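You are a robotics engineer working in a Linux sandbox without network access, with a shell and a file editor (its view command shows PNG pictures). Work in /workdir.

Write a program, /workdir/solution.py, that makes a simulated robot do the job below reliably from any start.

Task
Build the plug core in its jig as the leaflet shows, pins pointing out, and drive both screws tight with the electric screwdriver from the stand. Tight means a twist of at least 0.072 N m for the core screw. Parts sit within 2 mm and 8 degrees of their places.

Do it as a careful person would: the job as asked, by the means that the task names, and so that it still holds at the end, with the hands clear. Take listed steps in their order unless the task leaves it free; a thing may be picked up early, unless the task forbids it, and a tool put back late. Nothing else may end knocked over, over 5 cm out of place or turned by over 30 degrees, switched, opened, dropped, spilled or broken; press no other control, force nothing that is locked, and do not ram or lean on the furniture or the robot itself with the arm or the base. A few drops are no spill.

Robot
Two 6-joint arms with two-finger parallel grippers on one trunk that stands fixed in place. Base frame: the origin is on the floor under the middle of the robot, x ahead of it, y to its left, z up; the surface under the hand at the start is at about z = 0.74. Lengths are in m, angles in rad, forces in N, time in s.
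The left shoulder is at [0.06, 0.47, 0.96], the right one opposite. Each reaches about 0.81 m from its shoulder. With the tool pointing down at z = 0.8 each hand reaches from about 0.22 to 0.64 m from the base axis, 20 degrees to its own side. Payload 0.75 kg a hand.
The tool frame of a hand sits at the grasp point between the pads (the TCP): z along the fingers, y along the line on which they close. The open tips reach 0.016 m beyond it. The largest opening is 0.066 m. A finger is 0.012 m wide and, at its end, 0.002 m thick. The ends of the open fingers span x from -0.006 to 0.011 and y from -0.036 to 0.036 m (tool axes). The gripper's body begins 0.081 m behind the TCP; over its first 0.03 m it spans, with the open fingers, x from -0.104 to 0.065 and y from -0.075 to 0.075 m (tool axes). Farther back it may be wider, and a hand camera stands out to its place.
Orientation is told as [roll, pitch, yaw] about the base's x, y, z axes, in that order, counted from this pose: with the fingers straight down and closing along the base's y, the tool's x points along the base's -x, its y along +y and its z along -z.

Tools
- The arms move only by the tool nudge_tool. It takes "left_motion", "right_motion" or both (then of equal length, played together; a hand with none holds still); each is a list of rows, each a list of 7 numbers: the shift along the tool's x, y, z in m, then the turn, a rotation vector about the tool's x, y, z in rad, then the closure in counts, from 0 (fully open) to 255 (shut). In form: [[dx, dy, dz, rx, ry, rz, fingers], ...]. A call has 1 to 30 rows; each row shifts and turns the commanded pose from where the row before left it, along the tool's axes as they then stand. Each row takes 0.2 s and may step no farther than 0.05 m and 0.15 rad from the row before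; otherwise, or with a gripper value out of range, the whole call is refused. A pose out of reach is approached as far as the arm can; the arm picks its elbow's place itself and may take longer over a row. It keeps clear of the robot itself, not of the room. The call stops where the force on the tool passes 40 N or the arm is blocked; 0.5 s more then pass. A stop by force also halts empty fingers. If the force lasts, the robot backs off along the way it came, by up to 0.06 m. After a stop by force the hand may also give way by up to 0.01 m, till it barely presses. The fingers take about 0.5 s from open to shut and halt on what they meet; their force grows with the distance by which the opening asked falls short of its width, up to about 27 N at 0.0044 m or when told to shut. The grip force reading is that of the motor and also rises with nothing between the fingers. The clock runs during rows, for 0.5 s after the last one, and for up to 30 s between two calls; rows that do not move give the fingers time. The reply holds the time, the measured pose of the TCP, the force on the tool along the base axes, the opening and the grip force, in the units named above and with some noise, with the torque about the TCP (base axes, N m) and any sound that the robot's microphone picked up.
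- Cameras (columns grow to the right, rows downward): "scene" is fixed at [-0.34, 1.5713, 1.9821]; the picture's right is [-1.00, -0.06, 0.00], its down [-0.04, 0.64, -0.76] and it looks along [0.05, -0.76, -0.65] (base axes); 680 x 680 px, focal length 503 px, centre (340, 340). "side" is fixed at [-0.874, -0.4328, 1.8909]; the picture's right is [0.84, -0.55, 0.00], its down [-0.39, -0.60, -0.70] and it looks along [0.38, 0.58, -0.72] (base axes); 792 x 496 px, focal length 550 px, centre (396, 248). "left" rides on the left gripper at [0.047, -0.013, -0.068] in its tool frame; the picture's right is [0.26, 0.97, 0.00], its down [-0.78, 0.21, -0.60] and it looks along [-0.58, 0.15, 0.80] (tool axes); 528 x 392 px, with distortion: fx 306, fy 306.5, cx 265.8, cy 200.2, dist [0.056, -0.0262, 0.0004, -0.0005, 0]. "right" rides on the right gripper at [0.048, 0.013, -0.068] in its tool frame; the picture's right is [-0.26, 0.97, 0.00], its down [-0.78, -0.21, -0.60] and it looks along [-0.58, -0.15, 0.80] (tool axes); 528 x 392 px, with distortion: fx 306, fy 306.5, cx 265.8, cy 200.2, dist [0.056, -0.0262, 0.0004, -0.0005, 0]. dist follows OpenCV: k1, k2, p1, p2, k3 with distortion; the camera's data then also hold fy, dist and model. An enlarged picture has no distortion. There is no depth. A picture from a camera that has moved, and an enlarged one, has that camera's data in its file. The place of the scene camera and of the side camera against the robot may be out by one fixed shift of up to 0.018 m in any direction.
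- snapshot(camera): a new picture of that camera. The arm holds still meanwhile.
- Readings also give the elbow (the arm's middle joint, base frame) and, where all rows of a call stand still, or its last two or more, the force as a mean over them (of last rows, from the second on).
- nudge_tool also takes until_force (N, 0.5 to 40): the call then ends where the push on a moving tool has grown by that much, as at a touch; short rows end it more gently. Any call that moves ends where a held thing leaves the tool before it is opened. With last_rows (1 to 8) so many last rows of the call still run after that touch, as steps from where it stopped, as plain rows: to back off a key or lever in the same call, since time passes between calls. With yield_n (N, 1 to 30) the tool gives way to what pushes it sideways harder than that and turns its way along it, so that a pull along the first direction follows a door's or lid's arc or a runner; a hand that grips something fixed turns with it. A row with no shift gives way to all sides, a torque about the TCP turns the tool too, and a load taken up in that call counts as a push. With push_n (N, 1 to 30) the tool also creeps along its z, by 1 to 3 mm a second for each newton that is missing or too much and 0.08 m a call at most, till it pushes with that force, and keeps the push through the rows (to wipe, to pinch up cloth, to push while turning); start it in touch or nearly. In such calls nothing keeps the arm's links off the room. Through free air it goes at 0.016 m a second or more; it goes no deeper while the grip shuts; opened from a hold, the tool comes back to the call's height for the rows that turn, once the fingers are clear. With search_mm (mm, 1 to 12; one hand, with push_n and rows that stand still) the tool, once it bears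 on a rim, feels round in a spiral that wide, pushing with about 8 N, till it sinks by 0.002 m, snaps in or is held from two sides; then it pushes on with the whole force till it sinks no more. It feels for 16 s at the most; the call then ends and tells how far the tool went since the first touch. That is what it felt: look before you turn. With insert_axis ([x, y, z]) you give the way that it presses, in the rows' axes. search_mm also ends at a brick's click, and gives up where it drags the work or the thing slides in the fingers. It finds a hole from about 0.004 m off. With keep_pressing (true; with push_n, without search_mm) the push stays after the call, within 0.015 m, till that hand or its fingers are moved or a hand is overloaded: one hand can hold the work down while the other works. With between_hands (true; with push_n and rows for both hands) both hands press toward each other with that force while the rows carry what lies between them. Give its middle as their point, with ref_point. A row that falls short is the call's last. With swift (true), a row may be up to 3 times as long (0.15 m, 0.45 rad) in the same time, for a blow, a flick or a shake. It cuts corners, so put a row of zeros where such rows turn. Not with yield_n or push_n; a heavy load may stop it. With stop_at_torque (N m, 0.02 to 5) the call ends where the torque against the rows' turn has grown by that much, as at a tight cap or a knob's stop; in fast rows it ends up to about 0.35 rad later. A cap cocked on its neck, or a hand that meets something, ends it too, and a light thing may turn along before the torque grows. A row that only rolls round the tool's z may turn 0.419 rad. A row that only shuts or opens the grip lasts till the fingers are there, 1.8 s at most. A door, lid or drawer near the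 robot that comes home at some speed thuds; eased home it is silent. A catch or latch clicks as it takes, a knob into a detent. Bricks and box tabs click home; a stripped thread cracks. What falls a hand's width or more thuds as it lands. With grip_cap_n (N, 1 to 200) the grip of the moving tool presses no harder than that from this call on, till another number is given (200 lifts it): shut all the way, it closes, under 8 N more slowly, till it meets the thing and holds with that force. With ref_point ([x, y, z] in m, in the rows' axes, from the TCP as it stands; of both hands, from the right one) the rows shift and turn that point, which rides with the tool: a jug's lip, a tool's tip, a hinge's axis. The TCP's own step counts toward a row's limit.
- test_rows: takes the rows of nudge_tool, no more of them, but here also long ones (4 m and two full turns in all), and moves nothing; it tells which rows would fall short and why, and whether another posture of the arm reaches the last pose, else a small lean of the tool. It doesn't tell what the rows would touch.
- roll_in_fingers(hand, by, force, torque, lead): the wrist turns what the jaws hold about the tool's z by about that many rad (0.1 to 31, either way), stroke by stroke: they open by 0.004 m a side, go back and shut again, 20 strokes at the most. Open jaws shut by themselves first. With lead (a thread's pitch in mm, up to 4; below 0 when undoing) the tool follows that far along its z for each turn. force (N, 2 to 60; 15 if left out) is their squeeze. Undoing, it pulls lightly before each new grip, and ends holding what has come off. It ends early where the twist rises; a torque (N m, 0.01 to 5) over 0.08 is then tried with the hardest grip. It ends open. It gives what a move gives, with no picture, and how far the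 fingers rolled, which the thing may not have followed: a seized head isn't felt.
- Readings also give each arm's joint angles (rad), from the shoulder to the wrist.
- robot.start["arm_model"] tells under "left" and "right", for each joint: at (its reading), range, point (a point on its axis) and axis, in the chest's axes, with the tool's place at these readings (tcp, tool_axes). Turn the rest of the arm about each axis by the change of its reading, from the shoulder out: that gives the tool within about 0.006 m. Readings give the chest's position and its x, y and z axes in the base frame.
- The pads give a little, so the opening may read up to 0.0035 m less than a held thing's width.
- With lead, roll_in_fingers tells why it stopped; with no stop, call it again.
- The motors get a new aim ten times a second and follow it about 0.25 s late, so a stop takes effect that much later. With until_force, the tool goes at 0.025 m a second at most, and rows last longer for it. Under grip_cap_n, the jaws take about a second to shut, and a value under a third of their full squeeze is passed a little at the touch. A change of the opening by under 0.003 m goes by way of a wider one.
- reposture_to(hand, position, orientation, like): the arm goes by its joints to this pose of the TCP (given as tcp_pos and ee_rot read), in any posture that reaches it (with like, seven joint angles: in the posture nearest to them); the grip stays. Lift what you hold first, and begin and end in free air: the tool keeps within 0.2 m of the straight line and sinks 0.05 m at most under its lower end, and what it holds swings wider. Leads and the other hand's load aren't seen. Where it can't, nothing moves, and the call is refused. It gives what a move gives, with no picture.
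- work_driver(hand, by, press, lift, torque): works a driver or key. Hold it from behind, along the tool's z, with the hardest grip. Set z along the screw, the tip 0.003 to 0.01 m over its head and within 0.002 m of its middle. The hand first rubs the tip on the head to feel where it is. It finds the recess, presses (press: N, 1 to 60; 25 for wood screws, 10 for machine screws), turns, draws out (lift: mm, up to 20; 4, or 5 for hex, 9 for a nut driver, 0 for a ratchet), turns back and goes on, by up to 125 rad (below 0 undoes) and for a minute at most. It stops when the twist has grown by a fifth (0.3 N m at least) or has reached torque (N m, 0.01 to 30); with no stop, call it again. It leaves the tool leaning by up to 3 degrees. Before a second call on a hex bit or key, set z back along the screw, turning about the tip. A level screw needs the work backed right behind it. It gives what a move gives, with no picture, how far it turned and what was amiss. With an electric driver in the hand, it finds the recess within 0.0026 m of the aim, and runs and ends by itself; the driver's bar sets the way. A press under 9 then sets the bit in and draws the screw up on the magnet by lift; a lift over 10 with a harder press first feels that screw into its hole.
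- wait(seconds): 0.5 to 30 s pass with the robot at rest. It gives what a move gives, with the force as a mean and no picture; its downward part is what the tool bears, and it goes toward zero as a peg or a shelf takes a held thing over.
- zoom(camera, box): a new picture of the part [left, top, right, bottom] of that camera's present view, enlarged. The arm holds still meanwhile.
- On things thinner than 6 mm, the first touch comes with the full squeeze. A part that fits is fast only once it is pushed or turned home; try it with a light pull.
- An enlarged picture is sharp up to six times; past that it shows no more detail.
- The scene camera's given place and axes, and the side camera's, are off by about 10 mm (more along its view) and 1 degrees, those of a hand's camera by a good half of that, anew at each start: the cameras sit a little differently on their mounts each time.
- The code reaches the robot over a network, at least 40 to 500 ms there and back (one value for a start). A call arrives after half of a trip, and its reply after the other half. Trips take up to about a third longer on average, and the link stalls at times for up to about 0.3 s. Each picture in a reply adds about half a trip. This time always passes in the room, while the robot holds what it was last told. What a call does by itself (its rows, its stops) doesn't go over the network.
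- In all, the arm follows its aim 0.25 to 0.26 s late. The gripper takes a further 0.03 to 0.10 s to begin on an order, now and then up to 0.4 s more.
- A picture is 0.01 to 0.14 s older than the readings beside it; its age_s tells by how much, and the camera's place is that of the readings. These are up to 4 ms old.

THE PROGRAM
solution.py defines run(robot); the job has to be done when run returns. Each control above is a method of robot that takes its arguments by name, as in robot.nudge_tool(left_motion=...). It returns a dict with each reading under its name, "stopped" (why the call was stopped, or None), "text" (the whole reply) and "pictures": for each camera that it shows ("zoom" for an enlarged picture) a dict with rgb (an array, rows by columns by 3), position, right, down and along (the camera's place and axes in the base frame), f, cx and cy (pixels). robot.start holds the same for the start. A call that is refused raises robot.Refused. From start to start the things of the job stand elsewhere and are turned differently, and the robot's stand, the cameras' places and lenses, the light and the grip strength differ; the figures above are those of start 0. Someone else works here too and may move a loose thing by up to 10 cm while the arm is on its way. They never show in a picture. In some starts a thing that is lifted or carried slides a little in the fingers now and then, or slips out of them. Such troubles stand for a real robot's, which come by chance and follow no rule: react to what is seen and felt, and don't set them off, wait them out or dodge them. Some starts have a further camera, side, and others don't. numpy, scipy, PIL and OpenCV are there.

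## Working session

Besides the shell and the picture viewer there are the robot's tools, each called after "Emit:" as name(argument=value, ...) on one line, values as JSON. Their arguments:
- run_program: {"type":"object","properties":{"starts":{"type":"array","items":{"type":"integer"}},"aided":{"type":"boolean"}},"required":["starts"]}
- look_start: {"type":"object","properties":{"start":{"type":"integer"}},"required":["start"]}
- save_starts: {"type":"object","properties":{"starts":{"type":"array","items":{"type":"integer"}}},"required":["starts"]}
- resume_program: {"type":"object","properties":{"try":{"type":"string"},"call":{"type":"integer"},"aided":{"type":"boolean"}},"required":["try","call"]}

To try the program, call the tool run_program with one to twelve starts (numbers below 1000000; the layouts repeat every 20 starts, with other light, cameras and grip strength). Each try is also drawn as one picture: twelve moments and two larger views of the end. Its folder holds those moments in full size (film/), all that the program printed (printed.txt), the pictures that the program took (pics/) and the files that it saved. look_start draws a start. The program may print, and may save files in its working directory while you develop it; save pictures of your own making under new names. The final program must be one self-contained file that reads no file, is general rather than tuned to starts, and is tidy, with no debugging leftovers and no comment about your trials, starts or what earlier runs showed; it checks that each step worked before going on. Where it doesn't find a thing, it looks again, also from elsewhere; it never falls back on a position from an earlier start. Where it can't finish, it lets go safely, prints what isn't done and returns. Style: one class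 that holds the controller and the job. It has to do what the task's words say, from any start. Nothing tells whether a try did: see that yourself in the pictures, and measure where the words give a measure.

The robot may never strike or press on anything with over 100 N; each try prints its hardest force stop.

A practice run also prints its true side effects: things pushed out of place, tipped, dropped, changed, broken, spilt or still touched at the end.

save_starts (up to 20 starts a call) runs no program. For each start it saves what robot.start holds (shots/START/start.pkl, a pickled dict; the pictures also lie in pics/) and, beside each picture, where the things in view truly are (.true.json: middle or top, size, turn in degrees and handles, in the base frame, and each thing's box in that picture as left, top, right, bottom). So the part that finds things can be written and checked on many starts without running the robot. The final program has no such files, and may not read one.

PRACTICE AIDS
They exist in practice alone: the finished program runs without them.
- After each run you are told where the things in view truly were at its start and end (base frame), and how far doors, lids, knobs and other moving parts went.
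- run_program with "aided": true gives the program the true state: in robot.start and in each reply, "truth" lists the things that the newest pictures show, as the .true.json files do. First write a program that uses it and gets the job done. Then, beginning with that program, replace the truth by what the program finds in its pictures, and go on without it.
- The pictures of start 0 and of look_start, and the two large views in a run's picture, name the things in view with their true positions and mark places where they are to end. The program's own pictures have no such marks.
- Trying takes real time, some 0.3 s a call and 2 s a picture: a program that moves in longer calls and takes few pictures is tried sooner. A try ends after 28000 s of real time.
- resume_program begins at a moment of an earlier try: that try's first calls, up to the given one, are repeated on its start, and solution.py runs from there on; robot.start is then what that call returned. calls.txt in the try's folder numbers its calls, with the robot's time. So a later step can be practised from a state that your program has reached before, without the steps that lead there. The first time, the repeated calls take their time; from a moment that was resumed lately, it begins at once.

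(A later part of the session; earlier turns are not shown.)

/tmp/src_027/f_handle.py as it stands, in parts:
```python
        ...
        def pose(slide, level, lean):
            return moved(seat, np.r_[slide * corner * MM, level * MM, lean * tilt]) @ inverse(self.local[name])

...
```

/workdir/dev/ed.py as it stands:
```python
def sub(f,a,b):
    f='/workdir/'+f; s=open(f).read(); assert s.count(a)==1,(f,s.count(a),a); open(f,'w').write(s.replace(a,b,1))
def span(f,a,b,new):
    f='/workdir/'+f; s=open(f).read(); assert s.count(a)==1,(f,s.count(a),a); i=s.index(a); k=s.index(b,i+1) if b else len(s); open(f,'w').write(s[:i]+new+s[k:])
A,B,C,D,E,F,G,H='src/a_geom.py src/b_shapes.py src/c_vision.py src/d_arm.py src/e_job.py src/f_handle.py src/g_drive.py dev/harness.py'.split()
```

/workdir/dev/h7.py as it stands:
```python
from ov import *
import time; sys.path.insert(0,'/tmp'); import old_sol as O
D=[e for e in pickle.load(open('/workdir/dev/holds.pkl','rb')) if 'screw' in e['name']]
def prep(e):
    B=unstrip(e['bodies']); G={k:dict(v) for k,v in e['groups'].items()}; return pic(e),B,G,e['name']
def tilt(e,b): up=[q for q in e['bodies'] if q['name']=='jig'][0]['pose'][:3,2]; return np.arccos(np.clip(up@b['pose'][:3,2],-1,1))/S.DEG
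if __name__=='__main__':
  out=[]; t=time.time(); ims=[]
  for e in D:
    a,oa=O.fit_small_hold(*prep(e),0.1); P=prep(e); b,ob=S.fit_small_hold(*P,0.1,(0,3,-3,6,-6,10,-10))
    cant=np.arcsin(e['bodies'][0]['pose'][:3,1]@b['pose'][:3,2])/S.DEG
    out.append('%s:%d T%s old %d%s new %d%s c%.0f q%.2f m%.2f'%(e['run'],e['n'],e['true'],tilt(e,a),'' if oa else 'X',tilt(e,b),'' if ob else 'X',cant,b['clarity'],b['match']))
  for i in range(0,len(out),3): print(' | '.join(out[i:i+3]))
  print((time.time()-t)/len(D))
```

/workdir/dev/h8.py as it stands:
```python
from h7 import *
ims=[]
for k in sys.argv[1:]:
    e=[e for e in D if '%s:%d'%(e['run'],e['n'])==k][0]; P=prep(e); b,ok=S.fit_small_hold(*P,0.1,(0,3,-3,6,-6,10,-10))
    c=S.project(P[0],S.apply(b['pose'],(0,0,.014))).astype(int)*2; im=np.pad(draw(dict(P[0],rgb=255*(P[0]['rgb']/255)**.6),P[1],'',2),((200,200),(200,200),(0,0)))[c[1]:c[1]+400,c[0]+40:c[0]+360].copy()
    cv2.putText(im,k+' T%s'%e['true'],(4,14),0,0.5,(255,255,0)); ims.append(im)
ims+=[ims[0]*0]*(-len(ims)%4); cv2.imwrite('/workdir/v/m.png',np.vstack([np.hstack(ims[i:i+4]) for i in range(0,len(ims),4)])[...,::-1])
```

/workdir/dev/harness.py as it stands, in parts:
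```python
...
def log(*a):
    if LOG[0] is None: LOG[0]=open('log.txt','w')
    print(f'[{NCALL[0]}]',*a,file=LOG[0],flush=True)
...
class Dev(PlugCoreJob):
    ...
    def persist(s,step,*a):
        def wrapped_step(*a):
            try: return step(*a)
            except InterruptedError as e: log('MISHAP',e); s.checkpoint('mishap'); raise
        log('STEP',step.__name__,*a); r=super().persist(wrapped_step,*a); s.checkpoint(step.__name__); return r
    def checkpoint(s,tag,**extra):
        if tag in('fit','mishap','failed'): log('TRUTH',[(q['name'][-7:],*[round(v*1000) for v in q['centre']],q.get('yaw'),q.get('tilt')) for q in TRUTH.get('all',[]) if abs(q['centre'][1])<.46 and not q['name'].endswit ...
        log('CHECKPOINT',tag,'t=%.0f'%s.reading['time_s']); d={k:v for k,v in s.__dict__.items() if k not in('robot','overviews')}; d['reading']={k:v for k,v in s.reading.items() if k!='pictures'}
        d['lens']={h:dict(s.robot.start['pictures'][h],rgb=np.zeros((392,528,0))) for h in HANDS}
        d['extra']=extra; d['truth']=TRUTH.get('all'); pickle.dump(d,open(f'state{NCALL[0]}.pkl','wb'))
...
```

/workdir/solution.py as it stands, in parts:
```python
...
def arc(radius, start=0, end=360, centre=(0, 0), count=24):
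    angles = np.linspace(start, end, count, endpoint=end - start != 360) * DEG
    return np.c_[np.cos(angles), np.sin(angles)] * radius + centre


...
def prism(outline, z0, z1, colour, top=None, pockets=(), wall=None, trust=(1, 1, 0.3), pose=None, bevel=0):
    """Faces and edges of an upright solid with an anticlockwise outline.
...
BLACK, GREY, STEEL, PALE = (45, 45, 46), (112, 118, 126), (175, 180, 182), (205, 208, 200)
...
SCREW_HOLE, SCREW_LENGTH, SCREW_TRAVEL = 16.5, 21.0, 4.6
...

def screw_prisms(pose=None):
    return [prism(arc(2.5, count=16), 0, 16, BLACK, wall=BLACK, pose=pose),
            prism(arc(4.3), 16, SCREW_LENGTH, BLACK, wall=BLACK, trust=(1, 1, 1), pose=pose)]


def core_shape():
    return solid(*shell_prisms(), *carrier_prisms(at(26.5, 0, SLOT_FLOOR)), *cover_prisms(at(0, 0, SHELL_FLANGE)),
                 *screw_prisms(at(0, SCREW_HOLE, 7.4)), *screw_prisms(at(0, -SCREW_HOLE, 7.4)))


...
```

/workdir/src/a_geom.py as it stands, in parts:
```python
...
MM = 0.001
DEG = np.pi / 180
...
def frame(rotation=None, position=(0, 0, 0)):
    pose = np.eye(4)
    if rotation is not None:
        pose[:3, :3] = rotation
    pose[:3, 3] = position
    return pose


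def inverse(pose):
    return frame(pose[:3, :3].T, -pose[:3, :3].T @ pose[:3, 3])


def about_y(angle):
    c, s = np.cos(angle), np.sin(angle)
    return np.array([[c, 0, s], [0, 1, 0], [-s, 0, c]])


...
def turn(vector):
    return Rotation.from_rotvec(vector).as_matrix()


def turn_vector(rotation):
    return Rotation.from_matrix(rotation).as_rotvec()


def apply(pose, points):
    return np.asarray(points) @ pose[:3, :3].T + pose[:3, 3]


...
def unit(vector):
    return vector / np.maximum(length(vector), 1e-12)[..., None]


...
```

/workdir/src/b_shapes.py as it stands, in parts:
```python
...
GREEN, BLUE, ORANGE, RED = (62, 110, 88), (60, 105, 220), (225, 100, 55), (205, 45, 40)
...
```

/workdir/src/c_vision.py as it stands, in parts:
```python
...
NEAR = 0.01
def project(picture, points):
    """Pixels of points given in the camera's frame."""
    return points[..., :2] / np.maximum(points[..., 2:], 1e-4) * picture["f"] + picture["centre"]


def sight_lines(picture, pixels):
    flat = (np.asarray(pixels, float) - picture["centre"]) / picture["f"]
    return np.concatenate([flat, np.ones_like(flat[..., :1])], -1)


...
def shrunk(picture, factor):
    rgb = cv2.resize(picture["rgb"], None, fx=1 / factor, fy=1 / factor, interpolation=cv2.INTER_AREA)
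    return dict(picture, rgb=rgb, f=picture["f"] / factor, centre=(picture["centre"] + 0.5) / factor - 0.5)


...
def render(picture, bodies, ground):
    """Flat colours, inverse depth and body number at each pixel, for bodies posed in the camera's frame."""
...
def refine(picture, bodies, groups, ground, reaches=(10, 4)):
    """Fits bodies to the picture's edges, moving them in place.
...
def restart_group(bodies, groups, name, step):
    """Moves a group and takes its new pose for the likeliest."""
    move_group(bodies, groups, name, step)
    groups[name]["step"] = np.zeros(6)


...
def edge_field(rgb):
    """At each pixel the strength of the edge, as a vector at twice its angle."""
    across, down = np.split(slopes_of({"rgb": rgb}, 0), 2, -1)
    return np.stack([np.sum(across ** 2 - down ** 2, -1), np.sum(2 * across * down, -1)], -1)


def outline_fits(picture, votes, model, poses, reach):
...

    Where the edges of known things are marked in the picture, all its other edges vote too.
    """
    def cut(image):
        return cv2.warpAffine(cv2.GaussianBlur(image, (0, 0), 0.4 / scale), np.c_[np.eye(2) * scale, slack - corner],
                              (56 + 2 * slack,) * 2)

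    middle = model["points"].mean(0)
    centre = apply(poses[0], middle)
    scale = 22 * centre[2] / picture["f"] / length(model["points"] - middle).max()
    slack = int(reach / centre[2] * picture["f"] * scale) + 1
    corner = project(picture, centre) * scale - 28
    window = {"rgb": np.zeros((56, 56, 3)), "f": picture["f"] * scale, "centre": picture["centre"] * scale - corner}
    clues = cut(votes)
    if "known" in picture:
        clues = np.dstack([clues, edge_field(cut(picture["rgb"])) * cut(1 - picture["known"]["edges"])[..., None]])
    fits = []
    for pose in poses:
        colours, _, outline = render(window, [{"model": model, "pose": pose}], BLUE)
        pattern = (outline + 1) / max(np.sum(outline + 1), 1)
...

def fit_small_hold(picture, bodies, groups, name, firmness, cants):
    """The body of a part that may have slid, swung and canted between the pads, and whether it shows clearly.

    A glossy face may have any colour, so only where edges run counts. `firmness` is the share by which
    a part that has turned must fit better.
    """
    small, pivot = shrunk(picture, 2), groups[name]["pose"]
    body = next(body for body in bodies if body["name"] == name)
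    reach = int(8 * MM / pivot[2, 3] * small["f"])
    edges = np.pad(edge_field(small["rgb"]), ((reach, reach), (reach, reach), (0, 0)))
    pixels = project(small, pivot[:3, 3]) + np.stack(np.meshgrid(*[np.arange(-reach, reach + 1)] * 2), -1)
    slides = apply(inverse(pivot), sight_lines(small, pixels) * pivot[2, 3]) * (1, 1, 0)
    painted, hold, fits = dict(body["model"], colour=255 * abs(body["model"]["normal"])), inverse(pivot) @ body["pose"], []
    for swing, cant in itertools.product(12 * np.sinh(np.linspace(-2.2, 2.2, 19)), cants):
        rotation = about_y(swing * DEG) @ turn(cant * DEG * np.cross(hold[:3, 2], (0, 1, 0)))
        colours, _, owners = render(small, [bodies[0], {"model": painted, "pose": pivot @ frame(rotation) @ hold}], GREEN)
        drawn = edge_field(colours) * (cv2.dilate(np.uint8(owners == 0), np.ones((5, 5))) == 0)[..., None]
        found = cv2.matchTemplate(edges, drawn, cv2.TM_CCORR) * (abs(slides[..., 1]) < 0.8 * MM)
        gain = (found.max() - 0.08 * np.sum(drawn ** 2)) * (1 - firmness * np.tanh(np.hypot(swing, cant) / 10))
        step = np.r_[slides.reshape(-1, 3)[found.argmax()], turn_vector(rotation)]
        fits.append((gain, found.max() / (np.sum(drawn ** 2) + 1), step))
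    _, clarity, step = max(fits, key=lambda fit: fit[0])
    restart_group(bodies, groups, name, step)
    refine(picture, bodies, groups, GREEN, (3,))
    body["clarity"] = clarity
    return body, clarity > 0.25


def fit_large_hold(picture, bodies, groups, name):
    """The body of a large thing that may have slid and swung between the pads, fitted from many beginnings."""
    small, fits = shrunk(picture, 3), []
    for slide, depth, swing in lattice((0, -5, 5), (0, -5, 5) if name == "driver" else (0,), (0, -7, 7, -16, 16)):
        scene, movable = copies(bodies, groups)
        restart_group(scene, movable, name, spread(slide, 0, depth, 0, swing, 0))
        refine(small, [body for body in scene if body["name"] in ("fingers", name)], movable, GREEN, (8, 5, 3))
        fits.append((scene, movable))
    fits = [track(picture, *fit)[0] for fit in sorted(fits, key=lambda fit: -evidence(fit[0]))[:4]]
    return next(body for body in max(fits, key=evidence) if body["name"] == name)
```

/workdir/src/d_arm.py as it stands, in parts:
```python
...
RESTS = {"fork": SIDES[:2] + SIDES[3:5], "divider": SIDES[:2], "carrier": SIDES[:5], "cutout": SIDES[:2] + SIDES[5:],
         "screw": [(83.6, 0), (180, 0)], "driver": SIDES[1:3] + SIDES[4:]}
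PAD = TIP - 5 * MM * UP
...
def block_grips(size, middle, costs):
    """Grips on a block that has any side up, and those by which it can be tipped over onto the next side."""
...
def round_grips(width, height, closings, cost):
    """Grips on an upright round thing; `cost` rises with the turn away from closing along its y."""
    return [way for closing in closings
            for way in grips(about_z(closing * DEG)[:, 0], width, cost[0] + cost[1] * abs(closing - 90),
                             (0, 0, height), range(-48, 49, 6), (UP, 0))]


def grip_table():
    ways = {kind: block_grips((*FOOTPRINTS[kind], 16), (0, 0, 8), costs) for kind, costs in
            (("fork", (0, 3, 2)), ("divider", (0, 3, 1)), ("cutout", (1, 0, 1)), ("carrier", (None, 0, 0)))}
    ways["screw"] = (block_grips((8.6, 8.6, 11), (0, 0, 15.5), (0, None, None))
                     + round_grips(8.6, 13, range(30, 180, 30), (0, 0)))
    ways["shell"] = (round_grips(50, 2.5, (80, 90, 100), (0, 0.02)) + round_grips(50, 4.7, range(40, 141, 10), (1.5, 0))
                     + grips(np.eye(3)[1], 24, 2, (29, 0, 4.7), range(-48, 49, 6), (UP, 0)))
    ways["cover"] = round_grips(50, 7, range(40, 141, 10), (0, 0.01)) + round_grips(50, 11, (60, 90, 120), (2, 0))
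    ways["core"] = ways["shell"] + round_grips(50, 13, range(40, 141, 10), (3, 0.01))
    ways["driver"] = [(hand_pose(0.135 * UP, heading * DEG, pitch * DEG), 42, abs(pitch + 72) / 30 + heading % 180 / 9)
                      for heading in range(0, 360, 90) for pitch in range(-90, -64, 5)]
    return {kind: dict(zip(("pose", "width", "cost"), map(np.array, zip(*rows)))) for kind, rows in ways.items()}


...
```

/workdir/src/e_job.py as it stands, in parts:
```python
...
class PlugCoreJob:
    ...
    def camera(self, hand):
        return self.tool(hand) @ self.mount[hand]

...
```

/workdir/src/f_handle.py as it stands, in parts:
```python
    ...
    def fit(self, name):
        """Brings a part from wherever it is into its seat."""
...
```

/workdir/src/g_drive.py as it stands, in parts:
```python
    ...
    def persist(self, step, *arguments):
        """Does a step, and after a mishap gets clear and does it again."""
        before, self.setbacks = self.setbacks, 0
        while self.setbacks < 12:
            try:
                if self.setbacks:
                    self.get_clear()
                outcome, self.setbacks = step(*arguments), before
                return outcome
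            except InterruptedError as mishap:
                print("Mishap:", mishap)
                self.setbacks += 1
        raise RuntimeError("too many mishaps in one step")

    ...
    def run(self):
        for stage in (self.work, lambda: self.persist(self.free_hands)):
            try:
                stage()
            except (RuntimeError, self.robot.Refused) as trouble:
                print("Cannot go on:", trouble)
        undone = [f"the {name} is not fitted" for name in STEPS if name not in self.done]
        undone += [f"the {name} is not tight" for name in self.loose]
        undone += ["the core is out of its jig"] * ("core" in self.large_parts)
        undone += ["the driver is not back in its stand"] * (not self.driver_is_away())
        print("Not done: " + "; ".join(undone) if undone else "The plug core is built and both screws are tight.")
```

View /workdir/v/m.png

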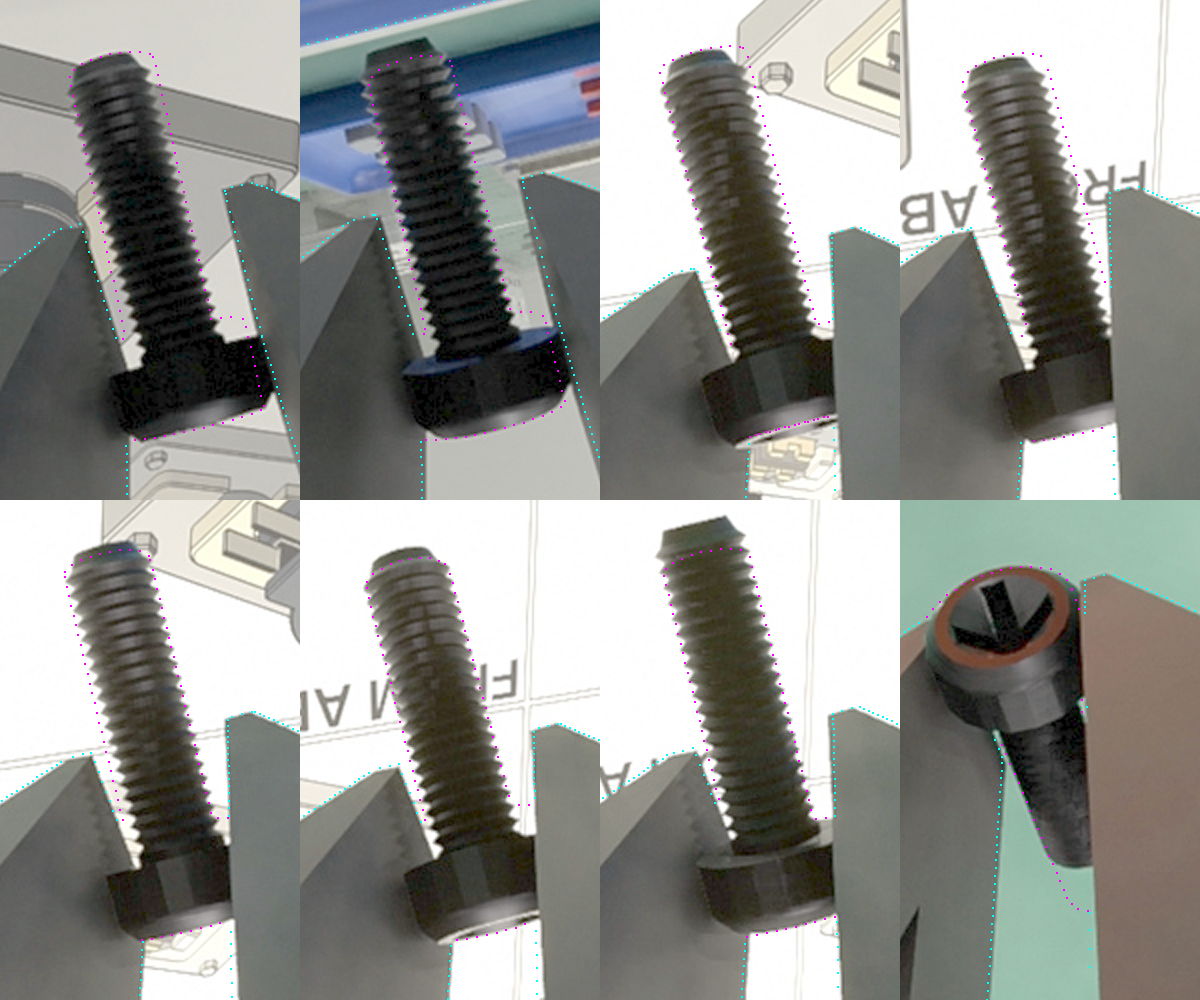

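```bash
cd /workdir; cp solution.py /tmp/old2.py; cd dev; python - <<'E'
from ed import *
span(B,'def screw_prisms','def core_shape','''def screw_prisms(pose=None):
    paint = {"colour": BLACK, "wall": BLACK, "pose": pose}
    return [prism(arc(2.4, count=16), 0, 17.2, **paint), prism(arc(4.4), 17.2, 20, trust=(1, 1, 1), **paint),
            prism(arc(4.4), 20, SCREW_LENGTH, top=arc(3.55), trust=(1, 1, 1), **paint)]


''')
E
cd ..; ./mk; python dev/h7.py | sed -E 's/ (old|new) / /g; s/0\././g'
```

```text
36_23:568 T2.0 2 4 c3 q.45 m.84 | 36_23:627 T5.0 1 3 c-3 q.48 m1.00 | 36_35:600 T2.0 0 3 c3 q.91 m1.00
36_35:655 T1.0 1 1 c0 q.63 m.95 | 36_37:525 T3.0 4 6 c6 q.72 m1.00 | 36_37:579 T8.0 1 5 c-6 q.59 m.99
36_38:589 T3.0 1 1 c0 q.77 m1.00 | 36_38:643 T12.0 0 2 c-3 q.54 m.55 | 36_40:532 T6.0 1 5 c5 q.51 m.98
36_40:593 T3.0 1 3 c2 q.51 m.87 | 36_45:531 T1.0 0 3 c3 q.46 m.86 | 36_45:594 T3.0 3 2 c-3 q.50 m.95
36_51:572 T3.0 1 7 c6 q.75 m.97 | 36_51:640 T6.0 1 1 c-0 q.49 m.47 | 36_64:499 T2.0 1 1 c2 q.47 m.98
36_64:559 T2.0 3 3 c-0 q.51 m.95 | 36_66:498 T4.0 0 3 c3 q.51 m.97 | 36_66:547 T3.0 3 3 c-0 q.47 m.91
36_79:743 T2.0 1 4 c3 q.77 m1.00 | 36_79:799 T3.0 2 2 c-3 q.52 m.96 | 42_103:770 T82.0 85 79 c2 q.68 m.96
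42_103:840 T4.0 3 4 c3 q.59 m.61 | 42_103:868 T9.0 2 3 c4 q.50 m.78 | 42_103:974 T8.0 5 10 c3 q.48 m.79
42_103:999 T17.0 28 14 c2 q.48 m.82 | 42_103:1033 T35.0 32 32 c1 q.55 m.61 | 42_111:699 T3.0 2 2 c-0 q.69 m.99
42_111:774 T5.0 0 0 c0 q.47 m.68 | 42_112:851 T9.0 1 9 c10 q.77 m.79 | 42_112:902 T3.0 0 0 c0 q.75 m1.00
42_113:949 T6.0 5 3 c2 q.59 m.92 | 42_113:954 T6.0 4 4 c2 q.63 m.97 | 42_113:1020 T14.0 2 4 c2 q.63 m.96
42_113:1025 T16.0 2 2 c2 q.66 m.93 | 42_113:1090 T6.0 4 8 c5 q.64 m.84 | 42_113:1095 T4.0 2 3 c5 q.70 m.79
42_113:1156 T3.0 3 4 c3 q.62 m.84 | 42_113:1161 T6.0 1 1 c2 q.62 m.88 | 42_113:1230 T5.0 0 4 c5 q.66 m.89
42_113:1330 T82.0 82 80 c5 q.59 m.98 | 42_113:1392 T3.0 1 4 c3 q.60 m.72 | 44_107:542 T2.0 0 3 c-3 q.64 m1.00
44_107:621 T3.0 2 2 c-0 q.48 m.99 | 44_122:510 T6.0 2 2 c0 q.68 m.95 | 44_122:576 T4.0 5 11 c10 q.69 m.94
44_125:520 T1.0 1 3 c-3 q.51 m.97 | 44_125:548 T3.0 1 1 c0 q.47 m.91 | 44_125:617 T2.0 1 2 c3 q.47 m1.00
44_128:546 T2.0 2 2 c-0 q.70 m.79 | 44_128:606 T3.0 0 0 c-0 q.49 m.85 | 44_129:681 T6.0 1 1 c0 q.81 m.93
44_129:746 T4.0 1 3 c3 q.85 m.96 | 44_130:647 T3.0 0 0 c0 q.89 m1.00 | 44_130:694 T6.0 1 3 c-3 q.85 m.92
44_131:542 T2.0 2 2 c-0 q.66 m.98 | 44_131:608 T2.0 1 1 c0 q.54 m.98 | 44_135:573 T1.0 0 0 c-0 q.75 m1.00
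44_135:652 T1.0 0 0 c-0 q.53 m.83 | 44_139:675 T2.0 0 0 c0 q.74 m1.00 | 44_139:724 T5.0 1 3 c3 q.51 m.96
46_136:774 T6.0 2 3 c-3 q.50 m.99 | 46_136:842 T6.0 1 5 c5 q.55 m.98 | 46_140:487 T5.0 1 5 c-5 q.54 m.95
46_140:548 T1.0 0 0 c-1 q.55 m1.00 | 46_141:595 T1.0 1 2 c-1 q.49 m.93 | 46_141:663 T9.0 1 8 c-9 q.46 m.98
46_141:701 T33.0 30 32 c-5 q.47 m.80 | 46_141:703 T33.0 31 32 c-5 q.47 m.79 | 46_143:532 T4.0 4 4 c-0 q.45 m.96
46_143:559 T1.0 1 1 c1 q.44 m.98 | 46_143:623 T1.0 0 9 c9 q.50 m1.00 | 46_143:657 T8.0 7 8 c5 q.45 m.82
46_143:688 T9.0 13 8 c2 q.42 m.66 | 46_144:488 T1.0 23 10 c10 q.48 m1.00 | 46_144:563 T5.0 3 6 c-2 q.60 m.95
46_144:633 T7.0 1 6 c6 q.46 m.98 | 46_144:635 T6.0 1 6 c6 q.48 m1.00 | 46_146:470 T8.0 7 6 c-6 q.50 m.99
46_146:545 T3.0 1 1 c-1 q.46 m.94 | 46_146:568 T3.0 1 1 c-1 q.49 m.84 | 46_152:617 T3.0 1 1 c0 q.65 m.91
46_152:626 T4.0 5 5 c0 q.57 m.74 | 46_152:686 T5.0 1 1 c1 q.48 m.63 | 46_152:750 T8.0 1 4 c-3 q.65 m.94
46_154:508 T8.0 1 1 c0 q.69 m1.00 | 46_154:582 T11.0 0 12 c10 q.59 m.59 | 46_156:626 T4.0 0 0 c0 q.45 m.97
46_156:685 T5.0 3 2 c-3 q.45 m.94 | 46_157:554 T.0 0 0 c0 q.72 m.93 | 46_157:613 T7.0 0 7 c-6 q.51 m.96
46_158:755 T5.0 1 3 c-3 q.70 m.97 | 46_158:820 T2.0 0 0 c-0 q.54 m.99
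2.1564058298649997
```

```bash
cd /workdir; python dev/h8.py 44_122:576 46_143:623 46_144:488 36_51:572 36_38:643 46_154:508 36_51:640 42_113:1025
```

```text
(no output)
```

View /workdir/v/m.png

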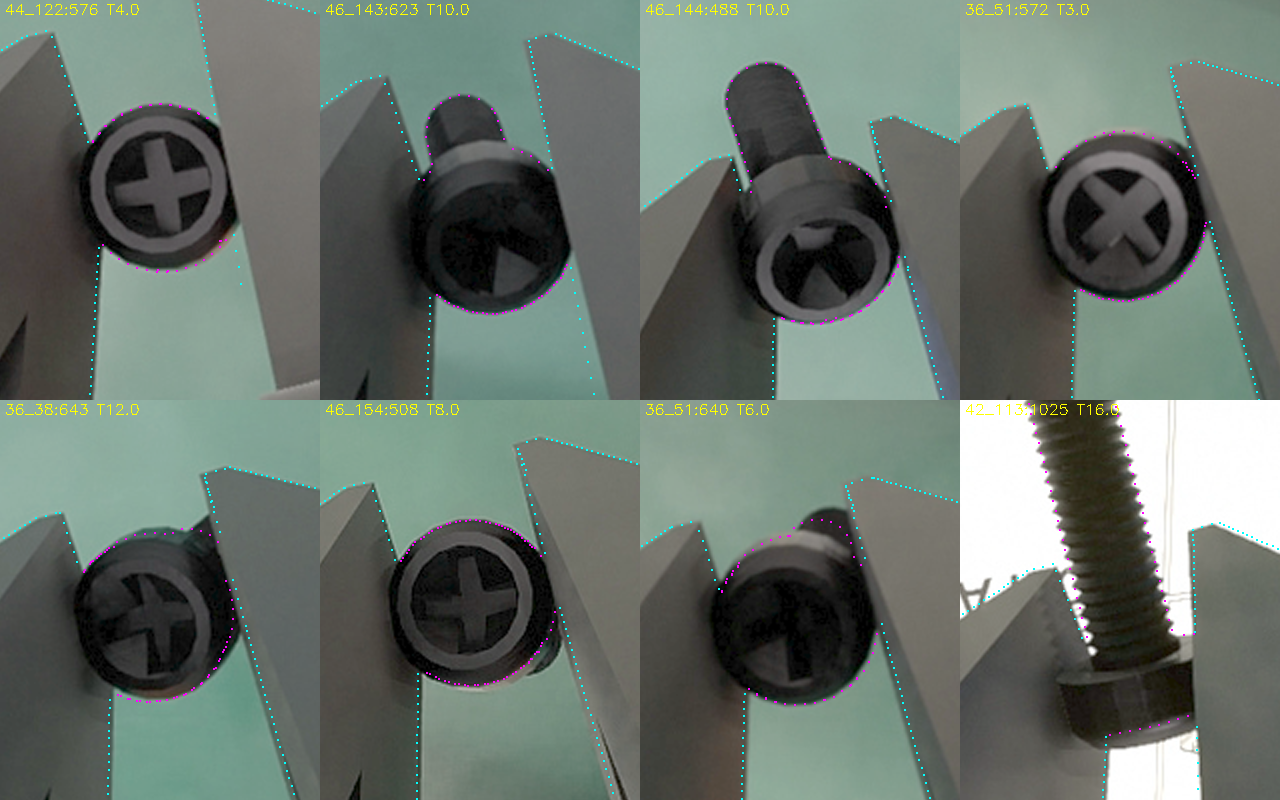

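```bash
cd /workdir; cat > dev/h10.py <<'E'
from h7 import *
def side(e):
    b=[q for q in e['bodies'] if q['name']==e['name']][0]; return np.arccos(abs(S.unit(S.apply(b['pose'],(0,0,.018)))@b['pose'][:3,2]))/S.DEG
R=[]
for e in D:
    if e['run'].startswith('42_1') and e['run'][-2:] in ('03','13'): continue
    b,ok=S.fit_small_hold(*prep(e),float(sys.argv[1]),(0,3,-3,6,-6,10,-10)); R.append((side(e),e['true'],tilt(e,b),ok,e['run'],e['n']))
A=np.array([r[:4] for r in R],float)
for lo,hi in ((0,15),(15,25),(25,91)):
    m=(A[:,0]>=lo)&(A[:,0]<hi); print(lo,hi,m.sum(),'rms %.1f'%np.sqrt(np.mean((A[m,1]-A[m,2])**2)),'unseen',(A[m,3]==0).sum())
print([(r[4],r[5],round(r[0]),r[1],round(r[2])) for r in R if abs(r[1]-r[2])>4.5])
E
python dev/h10.py 0.1 > /tmp/a.txt & sleep 8; cd dev; python - <<'E'
from ed import *
sub(B,'''            prism(arc(4.4), 20, SCREW_LENGTH, top=arc(3.55), trust=(1, 1, 1), **paint)]''','''            prism(arc(4.4), 20, SCREW_LENGTH, top=arc(3.55), pockets=[(arc(2.8), 17.5, 1)], trust=(1, 1, 1), **paint)]''')
E
cd ..; ./mk; python dev/h10.py 0.1; wait; cat /tmp/a.txt
```

```text
0 15 39 rms 5.8 unseen 0
15 25 20 rms 1.4 unseen 0
25 91 16 rms 1.1 unseen 0
[('36_37', 525, 11, 3.0, 8), ('36_51', 572, 8, 3.0, 8), ('42_112', 902, 10, 3.0, 24), ('44_107', 542, 14, 2.0, 21), ('44_129', 746, 10, 4.0, 11), ('44_130', 647, 8, 3.0, 10), ('44_130', 694, 10, 6.0, 11), ('44_135', 573, 8, 1.0, 8), ('46_154', 508, 6, 8.0, 13), ('46_157', 554, 9, 0.0, 11), ('46_157', 613, 14, 7.0, 13), ('46_158', 755, 12, 5.0, 11)]
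0 15 39 rms 3.1 unseen 0
15 25 20 rms 1.6 unseen 0
25 91 16 rms 1.1 unseen 0
[('36_38', 643, 11, 12.0, 3), ('36_51', 572, 8, 3.0, 8), ('44_122', 576, 9, 4.0, 12), ('46_154', 508, 6, 8.0, 1)]
```

```bash
cd /workdir; python dev/lay.py > /tmp/a.txt & sleep 8; cd /workdir/dev; python - <<'E'
from ed import *
sub(B,' pockets=[(arc(2.8), 17.5, 1)],','')
sub(D,'("divider", (0, 3, 1))','("divider", (0, None, 1))')
sub(D,'''    ways["screw"] = (block_grips((8.6, 8.6, 11), (0, 0, 15.5), (0, None, None))
                     + round_grips(8.6, 13, range(30, 180, 30), (0, 0)))
''','''    # At some leans of the hand, a screw's head hides its shank from the camera.
    ways["screw"] = [(pose, width, cost + 3 * (0.29 < pose[2, 0] < 0.66)) for pose, width, cost in
                     block_grips((8.6, 8.6, 11), (0, 0, 15.5), (0, None, None))
                     + round_grips(8.6, 13, range(30, 180, 30), (0, 0))]
''')
span(C,'def fit_small_hold','def fit_large_hold','''def fit_small_hold(picture, bodies, groups, name, firmness, cants):
    """The body of a part that may have slid, swung and canted between the pads, and whether it shows clearly.

    A glossy face may have any colour, so only where edges run counts. `firmness` is the share by which
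    a part that has turned must fit better.
    """
    small, pivot = shrunk(picture, 2), groups[name]["pose"]
    body = next(body for body in bodies if body["name"] == name)
    reach = int(8 * MM / pivot[2, 3] * small["f"])
    edges = np.pad(edge_field(small["rgb"]), ((reach, reach), (reach, reach), (0, 0)))
    pixels = project(small, pivot[:3, 3]) + np.stack(np.meshgrid(*[np.arange(-reach, reach + 1)] * 2), -1)
    slides = apply(inverse(pivot), sight_lines(small, pixels) * pivot[2, 3]) * (1, 1, 0)
    painted, hold = dict(body["model"], colour=255 * abs(body["model"]["normal"])), inverse(pivot) @ body["pose"]
    fits = []
    for swing, cant in itertools.product(12 * np.sinh(np.linspace(-2.2, 2.2, 19)), cants):
        rotation = about_y(swing * DEG) @ turn(cant * DEG * np.cross(hold[:3, 2], (0, 1, 0)))
        turned = {"model": painted, "pose": pivot @ frame(rotation) @ hold}
        colours, _, owners = render(small, [bodies[0], turned], GREEN)
        drawn = edge_field(colours) * (cv2.dilate(np.uint8(owners == 0), np.ones((5, 5))) == 0)[..., None]
        found = cv2.matchTemplate(edges, drawn, cv2.TM_CCORR) * (abs(slides[..., 1]) < 0.8 * MM)
        gain = (found.max() - 0.08 * np.sum(drawn ** 2)) * (1 - firmness * np.tanh(np.hypot(swing, cant) / 10))
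        step = np.r_[slides.reshape(-1, 3)[found.argmax()], turn_vector(rotation)]
        fits.append((gain, found.max() / (np.sum(drawn ** 2) + 1), step))
    _, clarity, step = max(fits, key=lambda fit: fit[0])
    restart_group(bodies, groups, name, step)
    refine(picture, bodies, groups, GREEN, (3,))
    return body, clarity > 0.25


''')
sub(C,'''    centre = apply(poses[0], middle)
''','''    centre = apply(poses[0], middle)
    if centre[2] < 3 * NEAR:
        return []
''')
E
cd ..; ./mk; python dev/lay.py > /tmp/b.txt; wait; paste -d'\n' /tmp/a.txt /tmp/b.txt | awk '{print $1,$5,$9,$10}' | paste - - 
```

```text
0 l26/0 l8/0 l8/0	0 l26/0 l8/0 l8/0
1 l26/35 l8/12 l8/24	1 l26/35 l8/12 l8/-18
2 r26/42 r8/36 r8/30	2 r26/42 r8/-30 r8/-24
3 r26/18 r8/12 r8/12	3 r26/18 r8/12 r8/12
4 r26/42 r8/0 r8/0	4 r26/42 r8/0 r8/0
5 r26/48 r8/12 r8/6	5 r26/48 r8/12 r8/6
6 r26/12 r8/12 r8/6	6 r26/12 r8/12 r8/6
7 r26/18 r8/12 r8/12	7 r26/18 r8/12 r8/12
8 r26/-24 r8/24 r8/18	8 r26/-24 r8/-24 r8/12
9 r26/42 r8/29 r8/24	9 r26/42 r8/42 r8/-24
10 r26/0* l8/29 l8/36	10 r26/0* l8/-30 r8/-58
11 r26/29 r8/24 r8/18	11 r26/29 r8/-24 r8/12
12 r26/24* l8/36 r8/36	12 r26/24* l8/42 r8/42
13 r3/40 r8/29 r8/24	13 r26/48 r8/42 r8/-24
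14 l26/-35 l8/18 r8/24	14 l26/-35 l8/-18 r8/-18
15 r26/48 r8/29 r8/18	15 r26/48 r8/-18 r8/12
16 r26/18 l8/12 r8/12	16 r26/18 l8/12 r8/12
17 r26/18 r8/24 r8/18	17 r26/18 r8/-18 r8/12
18 r26/42 r8/29 r8/18	18 r26/42 r8/-18 r8/12
19 r26/-12 r8/24 r8/18	19 r26/-12 r8/-18 r8/12
```

```bash
cd /workdir/dev; python - <<'E'
from ed import *
sub(D,'cost + 3 * (0.29','cost + 2 * (0.29')
sub(D,'"screw": [(83.6, 0), (180, 0)]','"screw": [(83.2, 0), (180, 0), (0, 0)]')
sub(G,'''        """Does a step, and after a mishap gets clear and does it again."""''','''        """Does a step; after a mishap, or a picture that no fit can deal with, gets clear and does it again."""''')
sub(G,'except InterruptedError as mishap','except (InterruptedError, ValueError, cv2.error) as mishap')
sub(G,'except (RuntimeError, self.robot.Refused) as trouble','except Exception as trouble')
sub(H,'''            except InterruptedError as e: log('MISHAP',e); s.checkpoint('mishap'); raise
''','''            except InterruptedError as e: log('MISHAP',e); s.checkpoint('mishap'); raise
            except (ValueError,cv2.error) as e: log('MISHAP',traceback.format_exc()); s.checkpoint('mishap'); raise
''')
E
cd ..; awk 'length>120' src/*.py; ./mk full; python dev/lay.py 9 10 13
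```

```text
9  l50/18 r22/42 r22/35 r26/42 l12/12 r17/24 l50/24 r8/42 r8/-24 r42/70 3s
10  l50/6 l22/29 l22/42 r26/0* l12/24 l17/29 l50/6 l8/-30 r8/-58 r42/70 17s
13  l50/35 r22/48 r22/48 r26/48 l12/35 r17/24 l50/18 r8/42 r8/-24 r42/70 3s
```

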